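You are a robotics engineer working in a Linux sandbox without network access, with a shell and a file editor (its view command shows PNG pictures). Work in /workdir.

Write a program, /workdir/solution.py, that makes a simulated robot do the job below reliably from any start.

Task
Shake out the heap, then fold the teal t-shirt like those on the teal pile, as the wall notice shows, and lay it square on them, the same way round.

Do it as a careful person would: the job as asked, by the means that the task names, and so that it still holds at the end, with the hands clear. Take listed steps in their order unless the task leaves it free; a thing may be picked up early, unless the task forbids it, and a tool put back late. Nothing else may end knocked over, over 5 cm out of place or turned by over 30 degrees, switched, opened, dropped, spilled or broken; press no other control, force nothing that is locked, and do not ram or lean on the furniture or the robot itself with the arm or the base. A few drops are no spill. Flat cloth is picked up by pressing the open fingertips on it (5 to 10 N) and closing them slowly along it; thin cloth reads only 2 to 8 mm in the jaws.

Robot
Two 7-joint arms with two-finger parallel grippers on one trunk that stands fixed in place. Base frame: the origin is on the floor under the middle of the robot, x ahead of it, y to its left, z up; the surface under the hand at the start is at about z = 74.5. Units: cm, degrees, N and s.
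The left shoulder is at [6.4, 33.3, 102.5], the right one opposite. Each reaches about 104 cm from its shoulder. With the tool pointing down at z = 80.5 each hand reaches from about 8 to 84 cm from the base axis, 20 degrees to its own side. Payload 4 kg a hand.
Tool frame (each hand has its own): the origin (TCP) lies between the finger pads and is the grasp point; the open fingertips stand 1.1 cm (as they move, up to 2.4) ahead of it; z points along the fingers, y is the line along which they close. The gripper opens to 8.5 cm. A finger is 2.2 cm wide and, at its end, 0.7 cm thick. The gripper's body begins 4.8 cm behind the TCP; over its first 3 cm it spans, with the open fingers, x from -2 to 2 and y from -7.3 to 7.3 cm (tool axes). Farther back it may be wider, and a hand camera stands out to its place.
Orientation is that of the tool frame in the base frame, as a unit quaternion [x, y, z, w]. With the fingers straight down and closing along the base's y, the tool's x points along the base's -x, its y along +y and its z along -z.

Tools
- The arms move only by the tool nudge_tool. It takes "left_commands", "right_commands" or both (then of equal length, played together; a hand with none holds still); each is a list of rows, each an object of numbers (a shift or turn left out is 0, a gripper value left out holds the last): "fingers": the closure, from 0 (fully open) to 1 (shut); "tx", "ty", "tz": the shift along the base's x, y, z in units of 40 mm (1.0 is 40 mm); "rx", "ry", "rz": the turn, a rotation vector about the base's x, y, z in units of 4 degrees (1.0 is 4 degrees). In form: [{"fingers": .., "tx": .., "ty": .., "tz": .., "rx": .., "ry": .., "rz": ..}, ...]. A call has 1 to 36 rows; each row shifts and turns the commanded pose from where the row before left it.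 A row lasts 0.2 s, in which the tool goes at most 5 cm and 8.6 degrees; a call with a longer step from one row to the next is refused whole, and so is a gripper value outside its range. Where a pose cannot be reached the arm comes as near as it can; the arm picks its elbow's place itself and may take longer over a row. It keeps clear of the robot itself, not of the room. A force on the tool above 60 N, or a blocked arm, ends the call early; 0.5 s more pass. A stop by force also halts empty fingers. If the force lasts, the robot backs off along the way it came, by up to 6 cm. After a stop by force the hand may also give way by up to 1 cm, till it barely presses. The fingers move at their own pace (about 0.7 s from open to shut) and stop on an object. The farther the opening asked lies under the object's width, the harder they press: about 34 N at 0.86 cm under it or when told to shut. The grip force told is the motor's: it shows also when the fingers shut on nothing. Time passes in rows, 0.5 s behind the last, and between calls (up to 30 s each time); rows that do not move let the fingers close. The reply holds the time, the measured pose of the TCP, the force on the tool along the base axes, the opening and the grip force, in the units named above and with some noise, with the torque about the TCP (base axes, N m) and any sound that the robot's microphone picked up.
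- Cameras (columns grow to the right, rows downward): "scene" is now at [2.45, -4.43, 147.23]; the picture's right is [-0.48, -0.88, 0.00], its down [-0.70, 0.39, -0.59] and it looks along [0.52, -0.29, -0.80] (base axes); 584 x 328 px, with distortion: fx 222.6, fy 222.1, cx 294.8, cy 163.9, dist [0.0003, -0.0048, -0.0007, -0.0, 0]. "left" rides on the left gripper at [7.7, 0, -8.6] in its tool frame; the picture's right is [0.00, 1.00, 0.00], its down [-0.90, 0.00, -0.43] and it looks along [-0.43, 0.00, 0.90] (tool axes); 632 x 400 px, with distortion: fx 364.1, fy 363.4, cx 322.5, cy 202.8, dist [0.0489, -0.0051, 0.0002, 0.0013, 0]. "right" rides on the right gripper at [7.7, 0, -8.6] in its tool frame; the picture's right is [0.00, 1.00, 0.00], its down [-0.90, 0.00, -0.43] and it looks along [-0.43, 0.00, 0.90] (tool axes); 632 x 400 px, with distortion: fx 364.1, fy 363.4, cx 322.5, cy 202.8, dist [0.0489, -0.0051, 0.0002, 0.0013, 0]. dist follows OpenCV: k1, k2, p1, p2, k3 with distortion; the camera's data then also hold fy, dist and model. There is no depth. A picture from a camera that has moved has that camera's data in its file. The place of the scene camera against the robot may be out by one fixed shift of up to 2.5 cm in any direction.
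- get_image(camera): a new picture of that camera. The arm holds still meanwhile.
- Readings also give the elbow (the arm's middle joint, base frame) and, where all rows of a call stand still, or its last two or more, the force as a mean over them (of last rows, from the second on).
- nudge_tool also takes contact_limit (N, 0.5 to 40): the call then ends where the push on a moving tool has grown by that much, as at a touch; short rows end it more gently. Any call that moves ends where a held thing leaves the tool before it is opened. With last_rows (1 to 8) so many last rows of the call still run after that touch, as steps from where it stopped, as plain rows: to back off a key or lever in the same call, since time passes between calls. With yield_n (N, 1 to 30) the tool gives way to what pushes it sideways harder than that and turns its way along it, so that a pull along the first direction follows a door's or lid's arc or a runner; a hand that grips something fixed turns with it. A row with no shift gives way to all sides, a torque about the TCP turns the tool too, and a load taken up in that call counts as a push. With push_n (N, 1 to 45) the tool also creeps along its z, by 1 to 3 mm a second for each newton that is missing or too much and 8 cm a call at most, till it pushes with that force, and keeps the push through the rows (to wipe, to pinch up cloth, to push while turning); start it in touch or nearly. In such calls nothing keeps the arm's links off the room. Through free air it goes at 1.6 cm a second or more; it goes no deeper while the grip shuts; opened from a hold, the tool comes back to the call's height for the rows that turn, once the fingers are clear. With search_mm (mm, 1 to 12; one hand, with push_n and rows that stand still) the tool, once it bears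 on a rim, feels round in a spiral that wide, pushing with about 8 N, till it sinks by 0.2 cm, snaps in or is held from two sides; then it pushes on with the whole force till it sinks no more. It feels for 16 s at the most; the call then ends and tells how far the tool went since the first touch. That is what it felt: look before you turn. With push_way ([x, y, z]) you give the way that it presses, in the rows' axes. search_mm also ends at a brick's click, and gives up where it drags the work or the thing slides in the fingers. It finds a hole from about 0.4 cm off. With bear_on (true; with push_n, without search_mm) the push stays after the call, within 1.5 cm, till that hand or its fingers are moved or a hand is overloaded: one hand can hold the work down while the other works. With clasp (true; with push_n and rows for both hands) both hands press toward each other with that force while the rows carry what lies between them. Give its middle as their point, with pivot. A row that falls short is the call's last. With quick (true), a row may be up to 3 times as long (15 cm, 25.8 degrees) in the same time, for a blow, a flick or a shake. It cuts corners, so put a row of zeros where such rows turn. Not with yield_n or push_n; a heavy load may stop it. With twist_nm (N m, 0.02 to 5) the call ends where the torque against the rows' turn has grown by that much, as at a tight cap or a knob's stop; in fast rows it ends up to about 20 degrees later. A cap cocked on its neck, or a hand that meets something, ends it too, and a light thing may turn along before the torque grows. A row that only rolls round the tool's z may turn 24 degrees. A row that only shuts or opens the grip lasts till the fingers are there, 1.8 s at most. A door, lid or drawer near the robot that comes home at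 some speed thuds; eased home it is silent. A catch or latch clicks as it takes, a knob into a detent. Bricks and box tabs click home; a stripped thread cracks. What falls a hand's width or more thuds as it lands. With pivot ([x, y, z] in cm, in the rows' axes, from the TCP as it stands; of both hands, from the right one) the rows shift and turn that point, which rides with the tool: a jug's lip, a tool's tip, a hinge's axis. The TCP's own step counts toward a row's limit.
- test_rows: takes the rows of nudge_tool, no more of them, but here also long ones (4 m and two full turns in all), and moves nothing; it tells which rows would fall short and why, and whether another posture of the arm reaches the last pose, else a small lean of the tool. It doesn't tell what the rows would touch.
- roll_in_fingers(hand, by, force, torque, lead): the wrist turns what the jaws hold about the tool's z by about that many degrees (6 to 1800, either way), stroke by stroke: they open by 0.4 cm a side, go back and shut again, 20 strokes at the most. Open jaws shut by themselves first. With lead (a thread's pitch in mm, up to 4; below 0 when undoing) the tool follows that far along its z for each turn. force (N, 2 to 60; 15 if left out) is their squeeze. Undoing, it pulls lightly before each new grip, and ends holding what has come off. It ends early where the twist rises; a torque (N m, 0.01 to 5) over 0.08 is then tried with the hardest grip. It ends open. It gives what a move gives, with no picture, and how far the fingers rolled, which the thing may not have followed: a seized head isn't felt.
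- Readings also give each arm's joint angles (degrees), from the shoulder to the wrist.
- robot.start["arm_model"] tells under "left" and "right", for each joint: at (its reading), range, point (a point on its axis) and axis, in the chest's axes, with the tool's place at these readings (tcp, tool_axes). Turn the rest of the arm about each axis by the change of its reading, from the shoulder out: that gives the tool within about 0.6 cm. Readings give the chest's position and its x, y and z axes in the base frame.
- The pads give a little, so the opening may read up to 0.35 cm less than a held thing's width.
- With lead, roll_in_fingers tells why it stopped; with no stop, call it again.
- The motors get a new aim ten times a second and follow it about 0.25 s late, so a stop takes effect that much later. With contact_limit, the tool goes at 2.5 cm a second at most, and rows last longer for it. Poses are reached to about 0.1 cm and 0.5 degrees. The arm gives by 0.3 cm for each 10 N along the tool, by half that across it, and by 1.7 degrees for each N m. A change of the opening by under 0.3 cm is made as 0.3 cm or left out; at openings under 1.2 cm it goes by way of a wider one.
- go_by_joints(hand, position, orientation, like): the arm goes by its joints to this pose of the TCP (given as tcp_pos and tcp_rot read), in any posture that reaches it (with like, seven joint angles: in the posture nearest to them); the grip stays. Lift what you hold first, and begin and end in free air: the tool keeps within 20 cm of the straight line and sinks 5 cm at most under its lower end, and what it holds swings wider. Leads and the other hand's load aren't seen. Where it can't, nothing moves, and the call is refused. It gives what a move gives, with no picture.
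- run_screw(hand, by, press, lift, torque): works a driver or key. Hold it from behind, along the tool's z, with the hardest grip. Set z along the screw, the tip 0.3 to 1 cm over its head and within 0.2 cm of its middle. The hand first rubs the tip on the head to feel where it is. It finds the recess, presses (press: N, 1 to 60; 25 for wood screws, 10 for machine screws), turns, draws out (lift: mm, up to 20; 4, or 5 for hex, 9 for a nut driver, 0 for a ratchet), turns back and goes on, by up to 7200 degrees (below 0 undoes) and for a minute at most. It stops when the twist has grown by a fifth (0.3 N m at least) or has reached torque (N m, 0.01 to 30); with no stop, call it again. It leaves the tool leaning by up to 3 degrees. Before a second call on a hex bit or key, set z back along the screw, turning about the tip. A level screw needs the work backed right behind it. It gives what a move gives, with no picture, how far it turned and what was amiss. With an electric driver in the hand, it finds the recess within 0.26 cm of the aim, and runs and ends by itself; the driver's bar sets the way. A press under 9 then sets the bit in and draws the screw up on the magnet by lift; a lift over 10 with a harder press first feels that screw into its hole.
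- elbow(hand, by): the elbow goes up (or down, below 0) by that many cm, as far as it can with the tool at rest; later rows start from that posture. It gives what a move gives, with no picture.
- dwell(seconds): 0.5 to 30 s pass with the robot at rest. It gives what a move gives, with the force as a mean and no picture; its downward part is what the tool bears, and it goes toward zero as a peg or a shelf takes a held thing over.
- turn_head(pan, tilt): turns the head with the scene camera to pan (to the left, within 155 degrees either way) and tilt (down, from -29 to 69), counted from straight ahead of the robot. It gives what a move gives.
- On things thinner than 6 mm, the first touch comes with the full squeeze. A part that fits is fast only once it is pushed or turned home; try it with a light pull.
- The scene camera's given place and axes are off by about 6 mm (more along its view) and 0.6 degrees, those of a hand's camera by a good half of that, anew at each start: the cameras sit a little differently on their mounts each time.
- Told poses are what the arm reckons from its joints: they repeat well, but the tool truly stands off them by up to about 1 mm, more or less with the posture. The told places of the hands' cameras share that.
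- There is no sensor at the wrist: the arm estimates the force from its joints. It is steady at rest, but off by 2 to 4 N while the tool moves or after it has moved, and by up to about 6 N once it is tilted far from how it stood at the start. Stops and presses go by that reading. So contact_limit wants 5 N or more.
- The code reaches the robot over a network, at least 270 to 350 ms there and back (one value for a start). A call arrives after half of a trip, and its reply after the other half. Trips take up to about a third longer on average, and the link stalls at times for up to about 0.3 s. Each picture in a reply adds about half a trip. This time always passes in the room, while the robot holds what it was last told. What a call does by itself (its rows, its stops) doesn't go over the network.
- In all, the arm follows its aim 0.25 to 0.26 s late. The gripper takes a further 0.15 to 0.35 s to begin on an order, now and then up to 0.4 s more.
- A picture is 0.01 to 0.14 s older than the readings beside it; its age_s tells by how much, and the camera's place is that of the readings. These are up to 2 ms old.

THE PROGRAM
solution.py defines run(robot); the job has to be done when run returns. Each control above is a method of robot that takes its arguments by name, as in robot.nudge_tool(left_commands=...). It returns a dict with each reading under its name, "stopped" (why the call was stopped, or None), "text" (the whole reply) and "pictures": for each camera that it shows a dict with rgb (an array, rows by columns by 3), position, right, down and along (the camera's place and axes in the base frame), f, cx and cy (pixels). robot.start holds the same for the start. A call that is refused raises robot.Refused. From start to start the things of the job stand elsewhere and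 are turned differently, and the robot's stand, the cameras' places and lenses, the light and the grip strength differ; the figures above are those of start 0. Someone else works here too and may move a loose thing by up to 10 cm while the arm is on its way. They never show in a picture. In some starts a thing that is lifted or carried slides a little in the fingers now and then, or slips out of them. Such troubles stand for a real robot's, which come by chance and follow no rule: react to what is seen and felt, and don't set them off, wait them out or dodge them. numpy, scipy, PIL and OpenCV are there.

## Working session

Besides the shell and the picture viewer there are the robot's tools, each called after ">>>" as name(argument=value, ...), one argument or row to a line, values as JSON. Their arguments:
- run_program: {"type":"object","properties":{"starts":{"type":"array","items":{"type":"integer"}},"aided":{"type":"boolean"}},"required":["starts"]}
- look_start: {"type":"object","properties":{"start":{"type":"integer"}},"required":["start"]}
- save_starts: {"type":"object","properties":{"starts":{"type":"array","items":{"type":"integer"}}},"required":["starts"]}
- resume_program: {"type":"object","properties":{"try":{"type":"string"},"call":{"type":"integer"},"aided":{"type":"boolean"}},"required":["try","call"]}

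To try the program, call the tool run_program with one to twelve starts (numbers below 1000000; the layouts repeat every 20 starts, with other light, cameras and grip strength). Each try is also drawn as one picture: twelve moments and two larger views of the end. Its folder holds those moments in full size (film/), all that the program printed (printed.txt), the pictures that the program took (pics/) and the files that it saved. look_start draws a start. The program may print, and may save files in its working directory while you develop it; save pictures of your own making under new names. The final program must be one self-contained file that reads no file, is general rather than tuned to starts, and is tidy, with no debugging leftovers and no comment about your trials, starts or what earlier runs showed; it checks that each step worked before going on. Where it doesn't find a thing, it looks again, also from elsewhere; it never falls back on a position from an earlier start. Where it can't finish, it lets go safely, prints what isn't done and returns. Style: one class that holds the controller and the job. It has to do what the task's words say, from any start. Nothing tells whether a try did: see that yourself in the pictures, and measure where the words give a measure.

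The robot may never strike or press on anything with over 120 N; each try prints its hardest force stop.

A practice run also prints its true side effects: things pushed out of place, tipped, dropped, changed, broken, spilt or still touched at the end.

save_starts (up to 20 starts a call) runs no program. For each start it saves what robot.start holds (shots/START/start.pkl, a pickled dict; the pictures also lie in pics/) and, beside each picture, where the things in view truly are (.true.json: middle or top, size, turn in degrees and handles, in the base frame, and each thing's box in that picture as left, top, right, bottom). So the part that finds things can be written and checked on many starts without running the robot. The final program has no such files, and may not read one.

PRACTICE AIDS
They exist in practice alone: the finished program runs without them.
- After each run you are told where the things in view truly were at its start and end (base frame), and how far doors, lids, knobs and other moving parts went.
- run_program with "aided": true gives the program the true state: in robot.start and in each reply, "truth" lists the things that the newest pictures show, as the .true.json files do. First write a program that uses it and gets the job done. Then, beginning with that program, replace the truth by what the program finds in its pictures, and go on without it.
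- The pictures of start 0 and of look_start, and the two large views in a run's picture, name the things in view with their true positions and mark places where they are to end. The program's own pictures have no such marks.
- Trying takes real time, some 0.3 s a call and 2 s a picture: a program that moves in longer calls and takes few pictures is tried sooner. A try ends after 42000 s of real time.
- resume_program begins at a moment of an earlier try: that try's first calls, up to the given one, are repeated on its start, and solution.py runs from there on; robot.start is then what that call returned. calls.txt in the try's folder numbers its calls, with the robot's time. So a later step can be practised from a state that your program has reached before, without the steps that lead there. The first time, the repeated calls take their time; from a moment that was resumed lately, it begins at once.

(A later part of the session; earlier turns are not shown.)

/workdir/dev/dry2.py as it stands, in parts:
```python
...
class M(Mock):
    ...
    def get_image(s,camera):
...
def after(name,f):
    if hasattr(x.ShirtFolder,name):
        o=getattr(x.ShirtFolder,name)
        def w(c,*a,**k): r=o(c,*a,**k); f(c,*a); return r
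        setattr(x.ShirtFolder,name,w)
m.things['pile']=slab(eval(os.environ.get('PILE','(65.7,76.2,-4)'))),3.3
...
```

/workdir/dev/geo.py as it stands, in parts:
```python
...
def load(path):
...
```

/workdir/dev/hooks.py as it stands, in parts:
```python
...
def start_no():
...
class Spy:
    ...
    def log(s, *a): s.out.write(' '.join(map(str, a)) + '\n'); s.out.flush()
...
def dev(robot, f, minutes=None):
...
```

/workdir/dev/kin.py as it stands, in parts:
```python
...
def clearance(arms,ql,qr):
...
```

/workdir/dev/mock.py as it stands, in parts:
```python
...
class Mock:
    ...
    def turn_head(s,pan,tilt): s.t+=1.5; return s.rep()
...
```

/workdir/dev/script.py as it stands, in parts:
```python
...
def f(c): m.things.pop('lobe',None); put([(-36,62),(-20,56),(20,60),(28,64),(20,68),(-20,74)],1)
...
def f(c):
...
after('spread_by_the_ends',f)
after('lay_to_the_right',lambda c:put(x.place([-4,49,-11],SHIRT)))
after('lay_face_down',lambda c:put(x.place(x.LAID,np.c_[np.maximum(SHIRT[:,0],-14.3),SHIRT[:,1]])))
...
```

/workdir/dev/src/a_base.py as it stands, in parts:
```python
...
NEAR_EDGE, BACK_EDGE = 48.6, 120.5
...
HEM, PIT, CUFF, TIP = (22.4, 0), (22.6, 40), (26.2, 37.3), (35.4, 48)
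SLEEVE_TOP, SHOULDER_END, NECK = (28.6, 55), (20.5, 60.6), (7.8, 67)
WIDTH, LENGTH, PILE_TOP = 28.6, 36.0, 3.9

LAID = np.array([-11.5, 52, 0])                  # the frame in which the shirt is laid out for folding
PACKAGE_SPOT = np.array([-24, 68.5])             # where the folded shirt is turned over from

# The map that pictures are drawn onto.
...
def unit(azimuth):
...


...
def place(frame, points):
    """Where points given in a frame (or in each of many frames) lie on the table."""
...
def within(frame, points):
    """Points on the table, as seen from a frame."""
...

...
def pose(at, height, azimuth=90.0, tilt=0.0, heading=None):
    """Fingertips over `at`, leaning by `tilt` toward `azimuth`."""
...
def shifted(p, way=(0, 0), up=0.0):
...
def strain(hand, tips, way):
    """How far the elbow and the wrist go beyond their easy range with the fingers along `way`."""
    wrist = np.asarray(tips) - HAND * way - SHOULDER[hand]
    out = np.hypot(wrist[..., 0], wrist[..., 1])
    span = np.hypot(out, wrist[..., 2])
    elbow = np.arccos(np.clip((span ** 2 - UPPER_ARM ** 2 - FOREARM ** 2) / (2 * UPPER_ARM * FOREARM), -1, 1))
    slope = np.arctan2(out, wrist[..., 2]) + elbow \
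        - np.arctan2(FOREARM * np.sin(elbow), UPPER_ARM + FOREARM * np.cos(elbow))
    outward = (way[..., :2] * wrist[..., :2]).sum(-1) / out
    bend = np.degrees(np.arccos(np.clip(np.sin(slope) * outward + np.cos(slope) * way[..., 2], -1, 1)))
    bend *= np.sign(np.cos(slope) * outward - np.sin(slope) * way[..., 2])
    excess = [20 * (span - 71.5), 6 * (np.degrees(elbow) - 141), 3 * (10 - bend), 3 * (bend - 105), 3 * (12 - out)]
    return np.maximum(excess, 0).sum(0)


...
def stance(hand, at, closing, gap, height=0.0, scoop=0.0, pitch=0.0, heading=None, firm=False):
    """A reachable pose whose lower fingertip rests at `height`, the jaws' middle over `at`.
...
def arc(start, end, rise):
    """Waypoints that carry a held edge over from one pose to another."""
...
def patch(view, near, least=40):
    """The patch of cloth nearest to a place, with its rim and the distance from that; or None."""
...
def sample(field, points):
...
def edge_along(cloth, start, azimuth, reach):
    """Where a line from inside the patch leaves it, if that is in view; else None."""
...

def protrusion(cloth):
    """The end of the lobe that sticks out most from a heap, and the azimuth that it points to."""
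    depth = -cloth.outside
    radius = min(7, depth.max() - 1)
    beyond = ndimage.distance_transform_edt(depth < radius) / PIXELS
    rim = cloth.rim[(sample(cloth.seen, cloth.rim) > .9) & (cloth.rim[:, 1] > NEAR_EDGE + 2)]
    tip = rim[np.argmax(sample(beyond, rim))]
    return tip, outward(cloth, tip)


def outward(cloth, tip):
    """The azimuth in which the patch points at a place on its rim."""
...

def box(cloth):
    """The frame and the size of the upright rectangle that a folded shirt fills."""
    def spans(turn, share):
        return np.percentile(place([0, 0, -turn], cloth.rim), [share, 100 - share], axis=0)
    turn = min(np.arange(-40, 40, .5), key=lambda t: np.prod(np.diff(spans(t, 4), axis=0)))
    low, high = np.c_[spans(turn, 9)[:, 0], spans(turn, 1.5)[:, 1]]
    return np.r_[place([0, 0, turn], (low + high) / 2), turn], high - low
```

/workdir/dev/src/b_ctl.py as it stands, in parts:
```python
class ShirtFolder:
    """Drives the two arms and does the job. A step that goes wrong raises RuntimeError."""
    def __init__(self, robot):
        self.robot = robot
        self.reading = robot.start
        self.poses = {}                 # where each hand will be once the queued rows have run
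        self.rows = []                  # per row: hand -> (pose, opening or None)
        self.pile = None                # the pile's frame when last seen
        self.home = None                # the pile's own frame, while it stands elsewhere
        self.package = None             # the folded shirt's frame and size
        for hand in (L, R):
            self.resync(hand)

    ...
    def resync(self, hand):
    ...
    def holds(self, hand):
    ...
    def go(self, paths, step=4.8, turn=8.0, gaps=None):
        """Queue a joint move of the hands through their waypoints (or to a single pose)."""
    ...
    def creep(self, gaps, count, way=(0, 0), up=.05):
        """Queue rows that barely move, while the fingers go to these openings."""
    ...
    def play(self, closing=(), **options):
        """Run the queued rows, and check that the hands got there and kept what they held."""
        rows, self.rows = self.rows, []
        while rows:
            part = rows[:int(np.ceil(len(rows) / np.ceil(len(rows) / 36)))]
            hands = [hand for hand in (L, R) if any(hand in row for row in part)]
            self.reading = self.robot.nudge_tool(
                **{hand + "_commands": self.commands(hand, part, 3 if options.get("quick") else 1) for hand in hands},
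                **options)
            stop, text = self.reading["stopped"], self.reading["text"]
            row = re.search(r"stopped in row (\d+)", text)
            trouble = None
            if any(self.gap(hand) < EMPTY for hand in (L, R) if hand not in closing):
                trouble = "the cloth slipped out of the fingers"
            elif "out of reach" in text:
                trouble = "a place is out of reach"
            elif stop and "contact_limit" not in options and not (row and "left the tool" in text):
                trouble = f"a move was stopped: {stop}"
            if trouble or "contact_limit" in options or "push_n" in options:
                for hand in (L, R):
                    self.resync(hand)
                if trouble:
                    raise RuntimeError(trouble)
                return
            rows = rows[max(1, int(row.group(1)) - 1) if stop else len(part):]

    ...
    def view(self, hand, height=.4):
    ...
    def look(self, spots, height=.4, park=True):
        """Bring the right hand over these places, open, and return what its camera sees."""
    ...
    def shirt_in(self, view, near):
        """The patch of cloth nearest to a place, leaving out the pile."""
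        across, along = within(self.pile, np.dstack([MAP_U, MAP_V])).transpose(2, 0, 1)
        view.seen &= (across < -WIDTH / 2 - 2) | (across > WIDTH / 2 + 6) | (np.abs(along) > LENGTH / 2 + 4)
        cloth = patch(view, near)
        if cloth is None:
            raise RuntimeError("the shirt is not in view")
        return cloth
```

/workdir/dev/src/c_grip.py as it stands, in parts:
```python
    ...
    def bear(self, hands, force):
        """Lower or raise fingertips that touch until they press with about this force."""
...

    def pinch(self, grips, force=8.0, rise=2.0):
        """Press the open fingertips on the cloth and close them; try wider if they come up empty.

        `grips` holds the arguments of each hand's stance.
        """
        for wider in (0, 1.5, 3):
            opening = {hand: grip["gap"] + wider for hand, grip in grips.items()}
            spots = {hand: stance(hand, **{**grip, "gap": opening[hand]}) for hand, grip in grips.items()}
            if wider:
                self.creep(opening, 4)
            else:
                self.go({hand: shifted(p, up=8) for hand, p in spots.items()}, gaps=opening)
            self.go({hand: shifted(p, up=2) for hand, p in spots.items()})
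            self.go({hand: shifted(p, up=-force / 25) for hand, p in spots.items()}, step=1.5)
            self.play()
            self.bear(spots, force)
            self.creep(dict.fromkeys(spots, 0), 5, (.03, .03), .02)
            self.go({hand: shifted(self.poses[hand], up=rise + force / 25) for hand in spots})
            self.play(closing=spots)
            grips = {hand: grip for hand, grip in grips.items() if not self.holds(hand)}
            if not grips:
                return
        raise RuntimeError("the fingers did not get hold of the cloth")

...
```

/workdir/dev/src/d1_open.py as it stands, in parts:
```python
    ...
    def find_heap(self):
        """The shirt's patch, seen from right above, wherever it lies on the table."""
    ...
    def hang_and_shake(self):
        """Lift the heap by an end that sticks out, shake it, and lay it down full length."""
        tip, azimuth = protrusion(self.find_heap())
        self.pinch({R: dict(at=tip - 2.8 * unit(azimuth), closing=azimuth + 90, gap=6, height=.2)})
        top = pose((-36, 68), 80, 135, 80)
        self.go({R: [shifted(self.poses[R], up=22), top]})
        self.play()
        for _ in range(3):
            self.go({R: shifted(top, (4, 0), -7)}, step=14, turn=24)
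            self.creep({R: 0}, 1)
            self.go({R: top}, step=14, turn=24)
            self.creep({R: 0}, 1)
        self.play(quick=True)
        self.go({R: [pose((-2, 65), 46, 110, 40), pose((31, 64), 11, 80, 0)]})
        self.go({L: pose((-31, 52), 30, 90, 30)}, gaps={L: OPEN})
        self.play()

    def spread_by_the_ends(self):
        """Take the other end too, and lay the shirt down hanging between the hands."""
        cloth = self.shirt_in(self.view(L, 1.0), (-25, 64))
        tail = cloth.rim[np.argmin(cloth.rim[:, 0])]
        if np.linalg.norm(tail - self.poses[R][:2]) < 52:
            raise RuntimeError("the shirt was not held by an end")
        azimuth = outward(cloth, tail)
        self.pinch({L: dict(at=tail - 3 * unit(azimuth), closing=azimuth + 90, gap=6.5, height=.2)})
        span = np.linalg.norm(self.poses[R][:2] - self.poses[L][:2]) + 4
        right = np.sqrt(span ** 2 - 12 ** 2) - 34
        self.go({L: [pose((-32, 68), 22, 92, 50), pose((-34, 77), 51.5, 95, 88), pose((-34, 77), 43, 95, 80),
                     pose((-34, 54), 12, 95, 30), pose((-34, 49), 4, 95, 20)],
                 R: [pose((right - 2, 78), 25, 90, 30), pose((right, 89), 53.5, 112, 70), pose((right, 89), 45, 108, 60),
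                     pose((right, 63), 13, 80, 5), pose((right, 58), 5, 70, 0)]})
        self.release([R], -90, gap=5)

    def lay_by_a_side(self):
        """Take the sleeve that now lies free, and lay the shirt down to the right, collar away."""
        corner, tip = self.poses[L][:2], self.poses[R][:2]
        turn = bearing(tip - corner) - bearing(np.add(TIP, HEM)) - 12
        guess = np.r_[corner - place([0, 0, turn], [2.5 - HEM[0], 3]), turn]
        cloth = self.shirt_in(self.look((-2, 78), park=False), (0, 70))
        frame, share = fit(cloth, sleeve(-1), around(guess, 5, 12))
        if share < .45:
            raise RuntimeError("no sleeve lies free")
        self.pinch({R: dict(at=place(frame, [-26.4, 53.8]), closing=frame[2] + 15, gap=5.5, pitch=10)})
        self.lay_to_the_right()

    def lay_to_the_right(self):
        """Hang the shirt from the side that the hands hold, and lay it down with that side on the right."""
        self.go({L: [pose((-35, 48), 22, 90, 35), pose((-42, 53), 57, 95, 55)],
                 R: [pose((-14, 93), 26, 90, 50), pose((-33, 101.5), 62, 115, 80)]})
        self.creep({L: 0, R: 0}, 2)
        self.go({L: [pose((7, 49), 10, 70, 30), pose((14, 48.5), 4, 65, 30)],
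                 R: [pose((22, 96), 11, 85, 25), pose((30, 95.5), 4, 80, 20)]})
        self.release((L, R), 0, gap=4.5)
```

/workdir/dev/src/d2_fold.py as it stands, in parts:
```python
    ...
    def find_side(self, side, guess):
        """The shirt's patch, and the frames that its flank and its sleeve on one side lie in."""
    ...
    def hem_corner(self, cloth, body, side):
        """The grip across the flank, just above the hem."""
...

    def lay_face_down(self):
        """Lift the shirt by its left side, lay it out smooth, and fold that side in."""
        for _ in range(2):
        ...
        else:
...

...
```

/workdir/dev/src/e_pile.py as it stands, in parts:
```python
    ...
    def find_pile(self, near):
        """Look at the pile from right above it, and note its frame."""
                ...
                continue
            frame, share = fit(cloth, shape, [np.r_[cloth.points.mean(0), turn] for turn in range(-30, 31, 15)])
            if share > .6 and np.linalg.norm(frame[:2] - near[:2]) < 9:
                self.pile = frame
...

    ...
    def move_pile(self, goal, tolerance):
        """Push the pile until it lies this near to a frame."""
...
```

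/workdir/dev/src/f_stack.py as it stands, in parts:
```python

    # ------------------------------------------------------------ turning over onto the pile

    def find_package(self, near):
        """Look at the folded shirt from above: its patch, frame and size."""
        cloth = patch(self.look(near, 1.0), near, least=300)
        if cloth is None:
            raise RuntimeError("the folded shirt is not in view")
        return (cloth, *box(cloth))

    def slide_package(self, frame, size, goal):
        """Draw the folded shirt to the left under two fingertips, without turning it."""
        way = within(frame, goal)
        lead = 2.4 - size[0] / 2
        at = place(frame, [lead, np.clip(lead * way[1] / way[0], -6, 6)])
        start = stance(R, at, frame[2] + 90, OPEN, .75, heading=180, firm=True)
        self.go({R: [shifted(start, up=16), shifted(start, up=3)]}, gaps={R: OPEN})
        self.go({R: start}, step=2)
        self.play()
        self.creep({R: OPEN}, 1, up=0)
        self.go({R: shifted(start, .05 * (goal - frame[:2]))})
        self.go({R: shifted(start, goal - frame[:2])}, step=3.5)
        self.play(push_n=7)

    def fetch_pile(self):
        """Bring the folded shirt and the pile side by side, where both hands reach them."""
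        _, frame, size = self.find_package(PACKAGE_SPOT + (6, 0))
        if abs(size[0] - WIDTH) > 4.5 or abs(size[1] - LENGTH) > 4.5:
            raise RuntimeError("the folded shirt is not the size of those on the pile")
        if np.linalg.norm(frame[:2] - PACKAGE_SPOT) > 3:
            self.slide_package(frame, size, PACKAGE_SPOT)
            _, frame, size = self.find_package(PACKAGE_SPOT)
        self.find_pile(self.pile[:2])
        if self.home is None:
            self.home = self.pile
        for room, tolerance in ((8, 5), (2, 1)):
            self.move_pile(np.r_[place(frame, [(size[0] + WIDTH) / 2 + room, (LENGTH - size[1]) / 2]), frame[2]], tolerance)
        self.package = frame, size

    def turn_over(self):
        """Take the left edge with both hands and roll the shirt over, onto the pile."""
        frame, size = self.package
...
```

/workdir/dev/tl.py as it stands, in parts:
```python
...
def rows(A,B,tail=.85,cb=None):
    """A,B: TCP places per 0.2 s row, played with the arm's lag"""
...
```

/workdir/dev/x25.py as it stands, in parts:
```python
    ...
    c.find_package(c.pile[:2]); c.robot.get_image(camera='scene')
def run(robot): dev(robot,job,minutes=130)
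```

```bash
cd /workdir/dev; cp -r src src_026; python3 - <<'E'
import re
def sub(f,a,b):
    s=open(f).read(); assert s.count(a)==1,(f,a,s.count(a)); open(f,'w').write(s.replace(a,b))
A,B,C,D1,D2,E_,F=('src/'+n for n in 'a_base.py b_ctl.py c_grip.py d1_open.py d2_fold.py e_pile.py f_stack.py'.split())
sub(A,'''WIDTH, LENGTH, PILE_TOP = 28.6, 36.0, 3.9
''','''WIDTH, LENGTH, PILE_TOP = 28.6, 36.0, 3.9
SLEEVE_GRIP, GRIP_SPAN = np.array([28, 52.5]), 50     # a grip on the sleeve, and how far it is from the hem's corner
''')
sub(A,'''LAID = np.array([-11.5, 52, 0])                  # the frame in which the shirt is laid out for folding
PACKAGE_SPOT = np.array([-24, 68.5])             # where the folded shirt is turned over from
''','''LAID = np.array([-11, 53, 0])           # the frame in which the shirt is laid out for folding
PACKAGE = np.array([-22, 71.5, 9])      # the frame from which the folded shirt is turned over
ATTEMPTS = 4
''')
sub(A,'20 * (span - 71.5)','20 * (span - 71.2)')
sub(A,'''def protrusion(cloth):
    """The end of the lobe that sticks out most from a heap, and the azimuth that it points to."""''','''def protrusion(cloth, near=None):
    """The end of the lobe that sticks out most from a heap (near a place), and where it points."""''')
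sub(A,'''    tip = rim[np.argmax(sample(beyond, rim))]
''','''    off = 0 if near is None else np.maximum(np.linalg.norm(rim - near, axis=1) - 8, 0)
    tip = rim[np.argmax(sample(beyond, rim) - off)]
''')
sub(A,'''def box(cloth):''','''def half_width(along):
    """Where the sides are folded: a little narrower at the hem, which then hides under the chest."""
    return WIDTH / 2 + .022 * (along - 46)


def box(cloth):''')
sub(B,'''        self.package = None             # the folded shirt's frame and size
''','''        self.end = None                 # a place near which an end of the shirt was left
        self.stacked = False            # whether the shirt may lie on the pile
''')
sub(B,'''            row = re.search(r"stopped in row (\\d+)", text)
''','''            row = re.search(r"(?:stopped in|arm can:) row (\\d+)", text)
            short = re.search(r"short by ([\\d.]+) cm", text)
''')
sub(B,'''            elif "out of reach" in text:
                trouble = "a place is out of reach"
            elif stop and "contact_limit" not in options and not (row and "left the tool" in text):
''','''            elif "out of reach" in text:
                trouble = None if row and short and float(short.group(1)) < 2.5 else "a place is out of reach"
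            elif stop and "contact_limit" not in options and not (row and "left the tool" in text):
''')
sub(B,'''            rows = rows[max(1, int(row.group(1)) - 1) if stop else len(part):]''','''            rows = rows[max(1, int(row.group(1)) - (not short)) if row else len(part):]''')
sub(B,'''if trouble or "contact_limit" in options or "push_n" in options:''','''if trouble or "contact_limit" in options:''')
sub(C,'''def pinch(self, grips, force=8.0, rise=2.0):''','''def pinch(self, grips, force=8.0, rise=2.0, sweep=(0, 0)):''')
sub(C,'''            self.bear(spots, force)
''','''            self.bear(spots, force)
            if np.any(sweep):
                self.go({hand: shifted(self.poses[hand], sweep) for hand in spots}, step=1)
''')
# opening out
sub(D1,'''        tip, azimuth = protrusion(self.find_heap())
''','''        tip, azimuth = protrusion(self.find_heap(), self.end)
        self.end = None
''')
sub(D1,'''        tail = cloth.rim[np.argmin(cloth.rim[:, 0])]
''','''        tail = self.end = cloth.rim[np.argmin(cloth.rim[:, 0])]
''')
sub(D1,'''        if share < .45:
            raise RuntimeError("no sleeve lies free")
''','''        if share < .55:
            raise RuntimeError("no sleeve lies free")
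        self.end = None
''')
sub(D1,'''        self.go({L: [pose((-35, 48), 22, 90, 35), pose((-42, 53), 57, 95, 55)],
                 R: [pose((-14, 93), 26, 90, 50), pose((-33, 101.5), 62, 115, 80)]})
        self.creep({L: 0, R: 0}, 2)
        self.go({L: [pose((7, 49), 10, 70, 30), pose((14, 48.5), 4, 65, 30)],
                 R: [pose((22, 96), 11, 85, 25), pose((30, 95.5), 4, 80, 20)]})''','''        self.go({L: [pose((-35, 50), 22, 90, 35), pose((-42, 56.5), 57, 95, 55)],
                 R: [pose((-14, 94.5), 26, 90, 50), pose((-32, 104.5), 62, 115, 80)]})
        self.creep({L: 0, R: 0}, 2)
        self.go({L: [pose((7, 54), 10, 70, 30), pose((14, 53.5), 4, 65, 30)],
                 R: [pose((22, 101), 11, 85, 25), pose((30, 100.5), 4, 80, 20)]})''')
s=open(D2).read()
s=s[:s.index('    def lay_face_down')].replace("< .45","< .6")+'''    def sleeve_grip(self, arm, side):
        """The grip on the upper edge of a sleeve that lies in this frame."""
        return dict(at=place(arm, SLEEVE_GRIP * [side, 1]), closing=arm[2] - 10 * side, gap=5.5, pitch=10)

    def lay_face_down(self):
        """Lift the shirt by its left side, lay it out smooth, and fold that side in."""
        for _ in range(2):
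            cloth, body, arm = self.find_side(-1, np.array([-3, 52, -8]))
            grips = {L: self.hem_corner(cloth, body, -1), R: self.sleeve_grip(arm, -1)}
            if abs(np.linalg.norm(grips[R]["at"] - grips[L]["at"]) - GRIP_SPAN) > 4:
                raise RuntimeError("the shirt's side does not lie straight")
            self.pinch(grips)
            if cloth.printed < 20:
                break
            self.lay_to_the_right()
        else:
            raise RuntimeError("the shirt does not lie face down")
        u, v = LAID[:2]
        left = [pose((u + 2, v + 3), 25, 80, 30), pose((u + 16, v + 3), 52, 72, 50), pose((u + 28, v + 3), 60, 66, 55),
                pose((u + 27, v + 3.5), 46, 68, 45), pose((u - 9, v + 3), 9, 85, 20), pose((u - 21.5, v + 3), 3.5, 90, 20)]
        right = [pose((u - 1, 0), 30, 100, 45), pose((u + 19, 0), 60, 92, 65), pose((u + 45, 0), 68, 85, 70),
                 pose((u + 29, 0), 53, 88, 55), pose((u - 11, 0), 13, 100, 45), pose((u - 24.5, 0), 5.5, 112, 50)]
        for near, far in zip(left, right):
            far[1] = near[1] + np.sqrt(GRIP_SPAN ** 2 - (far[0] - near[0]) ** 2 - (far[2] - near[2]) ** 2)
        self.go({L: left, R: right})
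        self.play()
        ends = {L: pose((u - 6, v + 3), SIDE_Z[0], 90, 15), R: pose((u - 7, v + 52.7), SIDE_Z[1], 98, 40)}
        self.go({L: arc(self.poses[L], ends[L], 3), R: arc(self.poses[R], ends[R], 5)}, step=3.5)
        self.release((L, R), 0, stroke=SIDE_STROKE, gap=SIDE_OPEN)

    def fold_right_side(self):
        """Fold the other side in, so that the shirt is as wide as those on the pile."""
        cloth, body, arm = self.find_side(1, LAID)
        grips = {L: self.hem_corner(cloth, body, 1), R: self.sleeve_grip(arm, 1)}
        if TIP_BITE:
            ends = cloth.rim[np.linalg.norm(cloth.rim - place(arm, TIP), axis=1) < 6]
            tip = ends[np.argmax(ends @ unit(body[2]))]
            grips[R] = dict(at=tip - TIP_BITE * unit(body[2]), closing=body[2], gap=4.5, pitch=10)
        ends = {}
        for hand, frame, height, short in ((L, body, SIDE_Z[0], .5), (R, arm, SIDE_Z[1] + .4 * bool(TIP_BITE), 2 if TIP_BITE else 3.5)):
            across, along = within(frame, grips[hand]["at"])
            folds = [edge_along(cloth, place(frame, [0, along + y]), frame[2] + 180, 25) for y in (0, 3, 6, 9)]
            folds = [-within(frame, edge)[0] for edge in folds if edge is not None]
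            if not folds or abs(np.median(folds) - half_width(along)) > 4:
                raise RuntimeError("the left side is not folded in")
            line = half_width(along) + .6 * (half_width(along + 4.5) - np.median(folds))
            ends[hand] = np.r_[place(frame, [2 * line + short - across, along]), height]
        self.pinch(grips, rise=1.5)
        self.go({hand: arc(self.poses[hand], np.r_[ends[hand], self.poses[hand][3:]], rise)
                 for hand, rise in ((L, 3), (R, 8 if TIP_BITE else 5))}, step=3.5)
        self.release((L, R), body[2] + 180, stroke=SIDE_STROKE, gap=SIDE_OPEN)

    def fold_hem(self):
        """Draw the shirt nearer by its hem, and lay the hem up to the shoulders."""
        cloth = self.shirt_in(self.look(place(LAID, [[0, 48], [0, 10]]), .8), place(LAID, [0, 33]))
        frame, size = box(cloth)
        if abs(size[0] - WIDTH) > 4 or abs(size[1] - NECK[1]) > 5:
            raise RuntimeError("the sides are not folded in")
        turn, grips = frame[2], {}
        for hand, side in ((L, -1), (R, 1)):
            fold = edge_along(cloth, place(frame, [0, 3 - size[1] / 2]), turn + 90 - 90 * side, 20)
            edge = None if fold is None else edge_along(cloth, place([*fold, turn], [-2 * side, 3]), turn - 90, 10)
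            if edge is None:
                raise RuntimeError("the hem is not in view")
            grips[hand] = dict(at=edge + .6 * unit(turn + 90), closing=turn + 90, gap=4, scoop=6, firm=True, heading=180)
        self.pinch(grips)
        paths, up = {}, unit(turn + 90) / unit(turn + 90)[1]
        for hand, side in ((L, -1), (R, 1)):
            at = grips[hand]["at"] + .3 * side * unit(turn)
            paths[hand] = [pose(at + (v - at[1]) * up + aside * unit(turn), height, heading=self.poses[hand][5])
                           for v, height, aside in ((43, 9, 0), (29.5, 23, 0), (46, 25, 0), (61, 16, .5), (HEM_END, HEM_HEIGHT, .8))]
        paths[R][-1][4] = -20
        self.go(paths, step=4)
        self.release((L, R), turn + 90, stroke=HEM_STROKE, gap=HEM_OPEN)
'''
open(D2,'w').write(s)
sub(E_,'''[np.r_[cloth.points.mean(0), turn] for turn in range(-30, 31, 15)])''','''[np.r_[at, turn] for at in (cloth.points.mean(0), near)
                                              for turn in range(-30, 31, 15)])''')
sub(E_,'near[:2]) < 9','near) < 9')
open(F,'w').write('''
    # ------------------------------------------------------------ turning over onto the pile

    def find_package(self, near):
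        """Look at the folded shirt from above: its patch, frame and size."""
        cloth = self.shirt_in(self.look(near, 1.0), near)
        frame, size = box(cloth)
        if abs(size[0] - WIDTH) > 4.5 or abs(size[1] - LENGTH) > 4.5:
            raise RuntimeError("the folded shirt is not the size of those on the pile")
        return cloth, frame, size

    def slide_package(self):
        """Draw the folded shirt to the left under the fingertips of both hands."""
        _, frame, size = self.find_package(np.array([LAID[0], 66]))
        marks = {L: [5 - size[0] / 2, 4.5 - size[1] / 2], R: [6.5 - size[0] / 2, 24 - size[1] / 2]}
        starts, ends = ({hand: stance(hand, place(f, mark), f[2], 2, .6, pitch=30 if hand == L else 15)
                         for hand, mark in marks.items()} for f in (frame, PACKAGE))
        self.go({hand: [shifted(p, up=10), shifted(p, up=3)] for hand, p in starts.items()}, gaps={L: 2, R: 2})
        self.go(starts, step=1.5)
        self.play()
        self.bear(starts, 8)
        self.go({hand: shifted(p, up=self.poses[hand][2] - starts[hand][2]) for hand, p in ends.items()}, step=3)
        self.go({hand: shifted(p, up=8) for hand, p in ends.items()})

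    def fetch_pile(self):
        """Slide the pile up beside the folded shirt, where both hands reach it."""
        _, frame, size = self.find_package(PACKAGE[:2])
        self.home = self.find_pile(self.pile[:2])
        for room, tolerance in ((8, 5), (2.2, 1)):
            self.move_pile(np.r_[place(frame, [(size[0] + WIDTH) / 2 + room, 0]), frame[2]], tolerance)

    def turn_over(self):
        """Take the left edge with both hands and roll the shirt over, onto the pile."""
        cloth, frame, size = self.find_package(PACKAGE[:2])
        marks = {L: FLIP_NEAR - size[1] / 2, R: 25.5 - size[1] / 2}
        grips = {}
        for hand, along in marks.items():
            edge = edge_along(cloth, place(frame, [0, max(along, 3.5 - size[1] / 2)]), frame[2] + 180, 22)
            if edge is None:
                raise RuntimeError("the folded shirt's edge is not in view")
            gap, bite, scoop = FLIP_GRIP[hand]
            grips[hand] = dict(at=place(frame, [within(frame, edge)[0] + bite, along]), closing=frame[2], gap=gap,
                               scoop=scoop, pitch=25, firm=True)
        self.pinch(grips, force=12, rise=1.5, sweep=FLIP_SWEEP * unit(frame[2]))
        self.stacked = True
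        paths = {}
        for hand, lean in ((L, (15, 28)), (R, (-35, 0))):
            start = self.poses[hand]
            end = np.r_[place(self.pile, [WIDTH / 2 - FLIP_INSET, marks[hand]]), 0, lean, start[5]]
            paths[hand] = [np.r_[p[:2], height, p[3:]] for share, height in ((.1, 9), (.27, 17), (.6, 19), (.8, 19), (1, FLIP_HEIGHT))
                           for p in [start + share * (end - start)]]
        self.go(paths, step=4)
        self.release((L, R), self.pile[2], stroke=FLIP_STROKE, gap=FLIP_OPEN)

    def check_stack(self):
        """See that the shirt lies face up and square on the pile."""
        self.look(self.pile[:2], PILE_TOP + 1)

    def return_pile(self):
        """Slide the pile back to where it stood."""
        if self.home is not None:
            self.find_pile(self.pile[:2])
            self.move_pile(self.home, 1.5)
            self.home = None
''')
open('src/g_job.py','w').write('''
    # ------------------------------------------------------------ the job

    def let_go(self):
        """Put down on the table what a hand still holds, and lift both hands clear."""
        self.rows = []
        for hand in (L, R):
            self.resync(hand)
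        carrier = R if self.holds(R) else L if self.holds(L) else None
        free = [hand for hand in (L, R) if hand != carrier]
        self.creep({hand: max(self.gap(hand), 4.5) for hand in free}, 5)
        self.go({hand: shifted(self.poses[hand], up=max(0, 12 - self.poses[hand][2])) for hand in free})
        if carrier != L:
            self.go({L: self.aside()})
        self.play()
        if carrier:
            here = self.poses[carrier]
            spot = np.clip(here[:2], (-32, 62), (25 if self.home is None else -26, 72))
            self.go({carrier: [pose(spot, max(here[2], 25), 100, 30), pose(spot, 7, 100, 20)]})
            self.release([carrier], 90, gap=5)
            self.play()
            if carrier == L:
                self.end = spot

    def clear_pile(self):
        """Take the shirt off the pile again, if it lies there."""
        if not self.stacked:
            return
        cloth = patch(self.look(self.pile[:2] - (8, 0), 2), self.pile[:2], least=300)
        if cloth is None:
            raise RuntimeError("the pile is not in view")
        beyond = (np.abs(within(self.pile, cloth.rim)) - (WIDTH / 2, LENGTH / 2)).max(1) * (cloth.rim[:, 1] > NEAR_EDGE + 2)
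        if beyond.max() > 8:
            tip = cloth.rim[np.argmax(beyond)]
            grip = dict(at=tip - 3 * unit(outward(cloth, tip)), closing=outward(cloth, tip) + 90, height=.4)
        else:
            grip = dict(at=place(self.pile, [-8, 12]), closing=self.pile[2], height=PILE_TOP + .6)
        self.stacked = False
        self.pinch({R: dict(grip, gap=6)})
        self.go({R: [shifted(self.poses[R], up=25), pose((-34, 70), 70, 130, 75)]})
        self.play()
        self.let_go()

    def attempt(self, *steps):
        """Take these steps in turn. Returns what went wrong, with the hands free, or None."""
        try:
            for step in steps:
                step()
            return None
        except (RuntimeError, self.robot.Refused) as error:
            trouble = f"{step.__name__.replace('_', ' ')}: {error}"
        for _ in range(2):
            try:
                self.let_go()
                break
            except (RuntimeError, self.robot.Refused):
                continue
        return trouble

    def locate_pile(self):
        self.find_pile(np.array([60, 77.]) if self.pile is None else self.pile[:2])

    def work(self):
        """Do the job, beginning anew from the heap where a step goes wrong."""
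        for _ in range(ATTEMPTS):
            trouble = self.attempt(
                self.clear_pile, self.return_pile, self.locate_pile,
                self.hang_and_shake, self.spread_by_the_ends, self.lay_by_a_side,
                self.lay_face_down, self.fold_right_side, self.fold_hem,
                self.slide_package, self.fetch_pile, self.turn_over, self.check_stack)
            if trouble is None:
                break
            print(f"A step went wrong ({trouble}).")
        else:
            print("Not done: the shirt does not lie neatly folded on the pile.")
        if self.attempt(self.return_pile) and self.attempt(self.return_pile):
            print("Not done: the pile is not back in its place.")
''')
open('src/z_run.py','w').write('''

def run(robot):
    ShirtFolder(robot).work()
''')
sub(B,'''        view.seen &= (across < -WIDTH / 2 - 2) | (across > WIDTH / 2 + 6) | (np.abs(along) > LENGTH / 2 + 4)
''','''        view.seen &= (across < -WIDTH / 2 - 2) | (across > WIDTH / 2 + 6) | (np.abs(along) > LENGTH / 2 + 4)
''')
E
cat > x27.py <<'E'
G={1:(5,2.1,8),2:(5.5,2.35,18),3:(4.5,3.15,2),4:(5,1.5,12)}
BASE=dict(SIDE_Z=(2.2,3.),SIDE_STROKE=4.5,SIDE_OPEN=2.2,TIP_BITE=.9,HEM_END=73,HEM_HEIGHT=7,HEM_STROKE=2.5,HEM_OPEN=3,FLIP_NEAR=2.2,FLIP_SWEEP=0,FLIP_INSET=3,FLIP_HEIGHT=8,FLIP_STROKE=5,FLIP_OPEN=2)
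k=start_no()%20
V=dict(BASE); g=1+k%4
V.update(FLIP_GRIP={L:G[g],R:G[g]},FLIP_SWEEP=2*(g==4))
if k%3==1: V.update(TIP_BITE=0)
if k%3==2: V.update(SIDE_Z=(1.6,2.4),TIP_BITE=1.2,SIDE_OPEN=1.6)
if k//4%3==1: V.update(HEM_END=73.7,HEM_HEIGHT=3,HEM_STROKE=3.5,HEM_OPEN=2.2,FLIP_NEAR=6,FLIP_HEIGHT=10.5,FLIP_INSET=4,FLIP_STROKE=4)
if k//4%3==2: V.update(HEM_END=73.5,HEM_HEIGHT=5,HEM_STROKE=3,HEM_OPEN=2.2,FLIP_NEAR=4,FLIP_HEIGHT=6.8,FLIP_INSET=2.5,FLIP_STROKE=5.5)
globals().update(V)
def peek(c):
    pinch,release=c.pinch,c.release
    def p(grips,**k):
        pinch(grips,**k)
        if c.step=='turn_over':
            c.go({h:shifted(c.poses[h],(1,0),3) for h in (L,R)}); c.play(); c.robot.get_image(camera=L); c.robot.get_image(camera=R)
    def r(*a,**k):
        if c.step=='turn_over': c.play(); c.robot.get_image(camera=L); c.robot.get_image(camera=R)
        release(*a,**k)
    c.pinch,c.release=p,r
    for s in 'clear_pile return_pile let_go hang_and_shake spread_by_the_ends lay_by_a_side lay_face_down fold_right_side fold_hem slide_package fetch_pile turn_over check_stack'.split():
        def w(f=getattr(c,s),s=s):
            c.log('==',s); c.step=s; f()
            if s=='check_stack':
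                c.go({R:shifted(c.poses[R],(10,0),-12)}); c.play(); c.robot.get_image(camera=R); c.go({R:shifted(c.poses[R],(-20,0))}); c.play(); c.robot.get_image(camera=R); c.robot.get_image(camera='scene')
        w.__name__=s; setattr(c,s,w)
def job(c):
    c.log(V); peek(c); c.robot.turn_head(pan=-38,tilt=42); c.work()
def run(robot): dev(robot,job,minutes=175)
E
sed -i "s/^after('fold_hem'.*/after('fold_hem',lambda c:put(slab((-11.5,65.5,-1),28.8,36.5),1.))/; s/^after('slide_package'.*/after('slide_package',lambda c:put(slab(x.PACKAGE,28.8,36.5),1.))/; s/x.place(\[-4,49,-11\],SHIRT)/x.place([-3,51.5,-6],SHIRT)/" script.py
sed -i "s/        setattr(x.ShirtFolder,name,w)/        w.__name__=name; setattr(x.ShirtFolder,name,w)/" dry2.py
./build.sh x27; python3 dry2.py 1 2>&1 | cut -c1-215 | grep -v "pic "
```

```text
begin 19:40:17
{'SIDE_Z': (2.2, 3.0), 'SIDE_STROKE': 4.5, 'SIDE_OPEN': 2.2, 'TIP_BITE': 0, 'HEM_END': 73, 'HEM_HEIGHT': 7, 'HEM_STROKE': 2.5, 'HEM_OPEN': 3, 'FLIP_NEAR': 2.2, 'FLIP_SWEEP': 0, 'FLIP_INSET': 3, 'FLIP_HEIGHT': 8, 'FL
== clear_pile
== return_pile
#2[7.6|0] look<find_pile(26) L[-34.  38.  16.] F[0 0 0] g8.50 q51,32,23,90,-22,48,30 R[60. 71. 51.] F[0 0 0] g8.50 q-77,31,49,30,-41,104,55
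#4[11.4] joints left like[ 26.  31. -18.  90.  18.  48.  30.] q[ 28.  32. -14.  89.   7.  45.   7.] None
#5[14.8] joints right like[-99.  28. -18.  30.  18. 104.  55.] q[-99.  30. -22.  28.   7. 100.  40.] None
   fit find_pile [65.7 75.5 -4. ] 0.99
== hang_and_shake
#6[18.7|0] look<find_heap(15) R[-10.  69.  51.] F[0 0 0] g8.50 q-26,22,-49,47,36,103,-51
#8[22.5] joints right like[-11.  17. -18.  47.  18. 103. -51.] q[-11.  18. -18.  47.  21.  99. -44.] None
#9[23.6|1] look<find_heap(1) R[-12.2  68.1  51. ] F[0 0 0] g8.50 q-8,19,-18,45,23,101,-46
#11[27.9|1] pinch<hang_and_shake(15) R[-24.3  86.8  -0.6] F[0 0 3] g6.00 q-12,75,-19,27,20,75,-26
#12[29.0|1] bear<pinch(1) R[-24.3  86.8  -0.9] F[ 0  0 10] g6.00 q-12,76,-19,28,20,75,-26
#13[31.1|1] pinch<hang_and_shake(6) R[-24.1  87.    1.6] F[0 0 0] g0.40 q-12,74,-19,26,20,77,-25
#14[35.4|1] hang_and_shake<attempt(17) R[-36.  68.  80.] F[0 0 0] g0.40 q3,15,-24,44,37,48,-25
#15[38.7|1] hang_and_shake<attempt(12) R[-36.   68.   80.1] F[0 0 0] g0.40 q0,15,-30,43,41,48,-26
   ! clear (41.0, 1.9, 2.4, 0) j6 [30. 48.] dq 26
#16[44.6|1] hang_and_shake<attempt(25) L[-31.  52.  30.] F[0 0 0] g8.50 q35,34,-11,63,7,53,-1 R[31. 64. 11.] F[0 0 0] g0.40 q-48,23,20,113,-11,45,20
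== spread_by_the_ends
#18[48.1|1] pinch<spread_by_the_ends(11) L[-31.8  63.2   0. ] F[0 0 4] g6.50 q23,83,-36,27,1,57,70
#19[50.2|1] pinch<spread_by_the_ends(6) L[-31.6  63.4   2.4] F[0 0 0] g0.40 q23,81,-36,27,0,59,69
diag [-18.8  35.8 -32.4]
== lay_by_a_side
#20[55.5|1] look<lay_by_a_side(22) L[-34.   56.8  15.8] F[0 0 0] g0.40 q41,44,1,76,-2,24,1 R[31.5 66.2 16.9] F[0 0 0] g0.40 q-54,14,17,115,-15,44,28
#21[60.6|2] look<lay_by_a_side(21) L[-34.  49.   4.] F[0 0 0] g0.40 q40,50,1,78,-2,32,2 R[-2. 72. 51.] F[0 0 0] g8.50 q-12,12,1,54,9,94,-29
   fit lay_by_a_side [-18.7  35.9 -32.2] 1.0
#23[64.9|2] pinch<lay_by_a_side(15) R[-12.3  96.1  -0.5] F[0 0 8] g5.50 q-16,74,5,29,3,70,-46
#24[67.0|2] pinch<lay_by_a_side(6) R[-12.1  96.2   1.9] F[0 0 0] g0.40 q-17,73,5,27,3,73,-45
== lay_face_down
#25[74.1|2] look<find_side(31) L[ 4.8 54.1 12.1] F[0 0 0] g0.40 q69,54,-2,59,9,37,-12 R[ 19.6 101.2  13.3] F[0 0 0] g0.40 q-49,46,-7,70,9,36,-9
#26[81.0|2] look<find_side(30) L[-34.  38.  16.] F[0 0 0] g4.50 q32,32,-7,89,1,45,12 R[-15.8  55.9  51. ] F[0 0 0] g8.50 q3,13,-26,54,27,104,-64
   ! clear (13.6, 2.2, 0.2, 8) j6 [ 37. 104.] dq 9
#28[84.1|2] look<find_side(9) R[-12.2  95.8  51. ] F[0 0 0] g8.50 q-18,38,-19,28,33,77,-34
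   fit find_side [-3.1 51.4 -6. ] 1.0
   fit find_side [-3.  51.6 -5.8] 1.0
#30[88.2|2] pinch<lay_face_down(14) L[-24.1  56.8  -0.4] F[0 0 8] g4.50 q46,72,-3,34,3,64,3 R[-25.6 107.6   0.1] F[0 0 8] g5.50 q-9,82,-7,26,44,40,-57
#31[90.3|3] pinch<lay_face_down(6) L[-23.9  56.9   2. ] F[0 0 0] g0.40 q47,71,-3,32,3,67,3 R[-25.5 107.7   2.5] F[0 0 0] g0.40 q-10,80,-7,27,43,41,-55
#32[95.2|3] lay_face_down<attempt(20) L[16.9 56.1 58.5] F[0 0 0] g0.40 q79,40,1,31,13,42,-14 R[ 32.3 102.7  66.4] F[0 0 0] g0.40 q-74,26,-33,44,16,45,-1
#33[99.9|3] lay_face_down<attempt(19) L[-32.5  56.    3.5] F[0 0 0] g0.40 q39,59,-4,59,2,42,3 R[-35.5 105.9   5.5] F[0 0 0] g0.40 q-8,78,-10,31,46,28,-46
   ! clear (10.9, 2.8, 0.7, 3) j6 [28. 62.] dq 8
== fold_right_side
#34[107.2|3] look<find_side(32) L[-34.  38.  16.] F[0 0 0] g2.20 q33,31,-6,89,0,45,12 R[ 3. 55. 51.] F[0 0 0] g8.50 q-35,-11,-24,76,6,95,-32
#36[110.3|3] look<find_side(9) R[ 5. 95. 51.] F[0 0 0] g8.50 q-36,34,-18,27,18,86,-17
   fit find_side [-10.9  52.9   0.1] 1.0
   fit find_side [-10.9  53.1  -0.1] 1.0
#38[114.6|3] pinch<fold_right_side(15) L[10.3 56.2 -0.1] F[0 0 9] g4.50 q79,75,10,31,7,51,-37 R[ 17.3 106.3  -0.5] F[0 0 8] g5.50 q-45,76,-13,27,17,65,-17
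   ! clear (9.5, 1.9, 0.3, 12) j6 [41. 82.] dq 11
#39[116.7|3] pinch<fold_right_side(6) L[10.5 56.4  1.9] F[0 0 0] g0.40 q80,74,10,31,7,52,-37 R[ 17.5 106.4   1.4] F[0 0 0] g0.40 q-45,74,-13,27,17,66,-17
   ! clear (9.5, 1.9, 0.3, 5) j6 [51. 66.] dq 2
== fold_hem
#40[123.4|4] look<fold_hem(29) L[-34.  38.  16.] F[0 0 0] g2.20 q31,32,-9,89,3,45,10 R[-11.  95.  51.] F[0 0 0] g8.50 q-16,37,-9,27,23,79,-30
   ! clear (10.7, 1.9, 0.3, 0) j6 [27. 79.] dq 5
#42[126.3|4] look<fold_hem(8) R[-11.  57.  51.] F[0 0 0] g8.50 q2,7,-15,61,20,100,-56
   box fold_hem [-10.7  86.2   0. ] [29.0, 66.5]
#44[130.8|4] pinch<fold_hem(16) L[-23.4  53.5  -0.2] F[0 0 8] g4.00 q53,69,16,39,-16,66,-87 R[ 2.  53.5 -0.2] F[0 0 6] g4.00 q-9,32,-2,135,25,11,28
#45[132.9|4] pinch<fold_hem(6) L[-23.3  53.6   2.2] F[0 0 0] g0.40 q53,68,16,38,-16,69,-88 R[ 2.1 53.6  2.2] F[0 0 0] g0.40 q-12,28,-6,134,23,17,30
== slide_package
#46[138.6|4] look<find_package(24) L[-22.9  73.4   7.1] F[0 0 0] g3.00 q51,75,15,27,-19,40,-86 R[ 3.  73.5  7.1] F[0 0 0] g3.00 q-32,51,-4,70,-2,78,74
#47[144.3|4] look<find_package(24) L[-34.  38.  16.] F[0 0 0] g3.00 q28,32,-13,89,6,45,8 R[-11.  60.  51.] F[0 0 0] g8.50 q15,8,6,58,16,98,-50
#49[148.1] joints right like[ -2.   8. -18.  58.  18.  98. -50.] q[ -2.   9. -17.  58.  21.  99. -53.] None
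   box find_package [-11.5  65.5  -1. ] [28.9, 36.78]
#50[151.6|5] slide_package<attempt(13) L[-21.2  52.5   1.1] F[0 0 0] g2.00 q51,54,0,83,11,13,-15 R[-19.4  72.    0.9] F[0 0 0] g2.00 q-2,48,-7,89,29,36,-71
#51[152.7|5] bear<slide_package(1) L[-21.2  52.5   0.7] F[0 0 0] g2.00 q51,54,0,83,11,13,-15 R[-19.4  72.    0.5] F[0 0 0] g2.00 q-2,49,-7,89,29,36,-71
#52[153.8|5] bear<slide_package(1) L[-21.2  52.5   0.3] F[0 0 5] g2.00 q51,54,0,84,11,12,-16 R[-19.4  72.    0.1] F[0 0 5] g2.00 q-2,49,-7,89,29,35,-71
== fetch_pile
#53[158.3|5] look<find_package(18) L[-34.  38.  16.] F[0 0 0] g2.00 q29,32,-13,89,6,45,8 R[-22.   65.5  51. ] F[0 0 0] g8.50 q9,29,-13,30,28,106,-53
   box find_package [-22.   71.5   9. ] [28.87, 36.71]
#55[163.4|5] look<find_pile(19) R[65.7 69.5 51. ] F[0 0 0] g8.50 q-89,31,30,30,-32,97,57
#57[167.2] joints right like[-105.   30.  -18.   30.   18.   97.   57.] q[-106.   32.  -24.   29.    5.   95.   45.] None
   fit find_pile [65.7 75.5 -3.8] 0.99
#58[172.1|5] push_pile<move_pile(20) R[81.1 74.6 -0.5] F[0 0 0] g8.50 q-93,75,1,28,10,66,-49
#59[177.0|5] push_pile<move_pile(20) R[32.9 80.4 -0.8] F[0 0 0] g8.50 q-63,51,-6,85,6,45,-71
#60[180.7|5] look<find_pile(14) R[14.3 71.2 51. ] F[0 0 0] g8.50 q-64,4,-29,64,4,90,-9
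   fit find_pile [14.4 76.5  9. ] 0.99
#62[186.4|6] push_pile<move_pile(22) R[27.5 77.5 -0.8] F[0 0 0] g8.50 q-58,47,-6,94,6,40,-77
#63[190.1|6] look<find_pile(14) R[ 8.5 70.3 51. ] F[0 0 0] g8.50 q-54,5,-30,63,8,91,-19
   fit find_pile [ 8.6 75.6  9.1] 0.99
== turn_over
#65[192.8|6] look<find_package(7) R[-22.   65.5  51. ] F[0 0 0] g8.50 q2,31,-35,30,43,109,-57
   box find_package [-20.2  71.8   9. ] [32.56, 36.68]
#67[196.9|6] pinch<turn_over(14) L[-31.7  54.5   0.7] F[ 0  0 12] g5.50 q25,60,-18,73,-7,24,7 R[-35.3  77.5   0.7] F[ 0  0 12] g5.50 q10,77,-25,33,56,77,-63
#68[199.0|6] pinch<turn_over(6) L[-31.6  54.7   2.7] F[0 0 0] g0.40 q25,58,-18,72,-7,26,6 R[-35.1  77.7   2.7] F[0 0 0] g0.40 q10,75,-25,33,56,79,-62
#69[200.1|6] turn_over<attempt(1) L[-30.6  54.7   5.7] F[0 0 0] g0.40 q27,55,-17,72,-7,29,4 R[-34.1  77.7   5.7] F[0 0 0] g0.40 q9,71,-25,36,55,79,-62
#72[205.0|6] turn_over<attempt(16) L[22.4 61.5  8. ] F[0 0 0] g0.40 q79,74,5,30,-1,30,-47 R[18.7 84.5  8. ] F[0 0 0] g0.40 q-88,68,-61,69,21,67,10
== check_stack
#75[211.9|6] look<check_stack(26) L[-34.  38.  16.] F[0 0 0] g2.00 q26,32,-17,88,9,46,6 R[ 8.6 69.6 51. ] F[0 0 0] g8.50 q-82,9,-67,64,16,92,-25
   ! clear (10.1, 1.8, 0.0, 6) j6 [15. 92.] dq 13
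#77[215.7] joints right like[-43.   3. -18.  64.  18.  92. -25.] q[-44.   3. -18.  65.   6.  91. -18.] None
#78[217.4|6] attempt(4) R[18.6 69.6 39. ] F[0 0 0] g8.50 q-56,-2,-9,92,-3,68,3
#80[219.7|6] attempt(5) R[-1.4 69.6 39. ] F[0 0 0] g8.50 q-36,7,-28,84,15,72,-38
== return_pile
#83[222.2|6] look<find_pile(4) R[ 8.6 69.6 51. ] F[0 0 0] g8.50 q-47,3,-21,65,6,91,-18
   fit find_pile [ 8.7 75.6  9. ] 0.99
#85[227.5|7] push_pile<move_pile(20) R[ 1.2 76.2 -0.3] F[0 0 0] g8.50 q-17,53,-7,83,29,57,-133
#86[232.2|7] push_pile<move_pile(19) R[48.1 78.5 -0.3] F[0 0 0] g8.50 q-66,52,-3,85,33,43,-99
#87[236.1|7] look<find_pile(15) R[65.7 69.5 51. ] F[0 0 0] g8.50 q-110,33,-38,28,16,95,42
   fit find_pile [65.7 74.7 -3.7] 0.99
```

```bash
cd /workdir/dev; grep -n "def clearance" -A12 kin.py | cut -c1-220; python3 - <<'E'
from mock import *
import json
m=Mock(1)
def c(a,b): print(np.round(clearance(m.arm,np.array(a,float),np.array(b,float)),1))
c([80,76,8,28,7,57,-39],[-55,72,-30,38,31,64,-8])
e=json.load(open('../runs/026_start1/end.json')); print(e); c(e['left_joint angles'],e['right_joint angles'])
c([79,62,-3,53,8,32,-38],[-98,68,-65,85,27,61,-7])
m=Mock(0); c([83,66,-4,36,11,46,-41],[-92,55,-39,75,-2,70,17])
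E
grep -h "pinch<fold_right_side(1" ../runs/026*/log.txt | cut -c1-220; tail -4 ../runs/026_start1/log.txt | cut -c1-250
```

```text
41:def clearance(arms,ql,qr):
42-    a,b=links(arms['left'],ql),links(arms['right'],qr); d=np.linalg.norm(a[:,None]-b,axis=2); i,j=np.unravel_index(d.argmin(),d.shape)
43-    return round(float(d.min()),1),round(i/12,1),round(j/12,1)
[10.1  1.9  0.2]
{'left_finger_gap': 1.8, 'left_joint angles': [79.6, 62.6, -2.7, 51.1, 7.5, 33.8, -38.5], 'right_finger_gap': 1.8, 'right_joint angles': [-99.8, 68.6, -65.5, 82.6, 26.2, 63.6, -4.8]}
[12.3  2.2  0. ]
[12.6  2.2  0. ]
[8.8 2.2 0.2]
#39[125.3|2964] pinch<fold_right_side(15) L[11.3 54.   0.4] F[1 1 7] g4.60 q80,76,2,28,17,57,-46 R[ 19.6 100.6   0.1] F[-1  0  5] g4.56 q-57,69,-32,48,34,59,-9
#39[123.9|2766] pinch<fold_right_side(15) L[11.1 53.7  0.4] F[ 2 -1  5] g4.53 q79,75,5,30,10,56,-40 R[ 21.  102.4   0.1] F[0 2 5] g4.56 q-55,72,-30,40,30,63,-8
#40[130.9|2736] pinch<fold_right_side(15) L[10.7 54.4  0.3] F[0 1 6] g4.59 q80,76,8,28,7,57,-39 R[ 20.5 102.8   0.1] F[-1 -1  5] g4.51 q-55,72,-30,38,31,64,-8
#79 pic right
#80[230.7|4167] look<find_package(25) L[20.6 49.9  6.8] F[ 1 -1 -1] g1.80 q80,63,-3,51,8,34,-38 R[22.4 77.4  6.6] F[-1  1  1] g1.80 q-100,69,-66,83,26,64,-5
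   ! left hand out of reach, approached as far as the arm can: row 5 (row 5: the arm would meet the other arm; short by 1.0 cm and 0.0 degrees)
ERROR a place is out of reach
```

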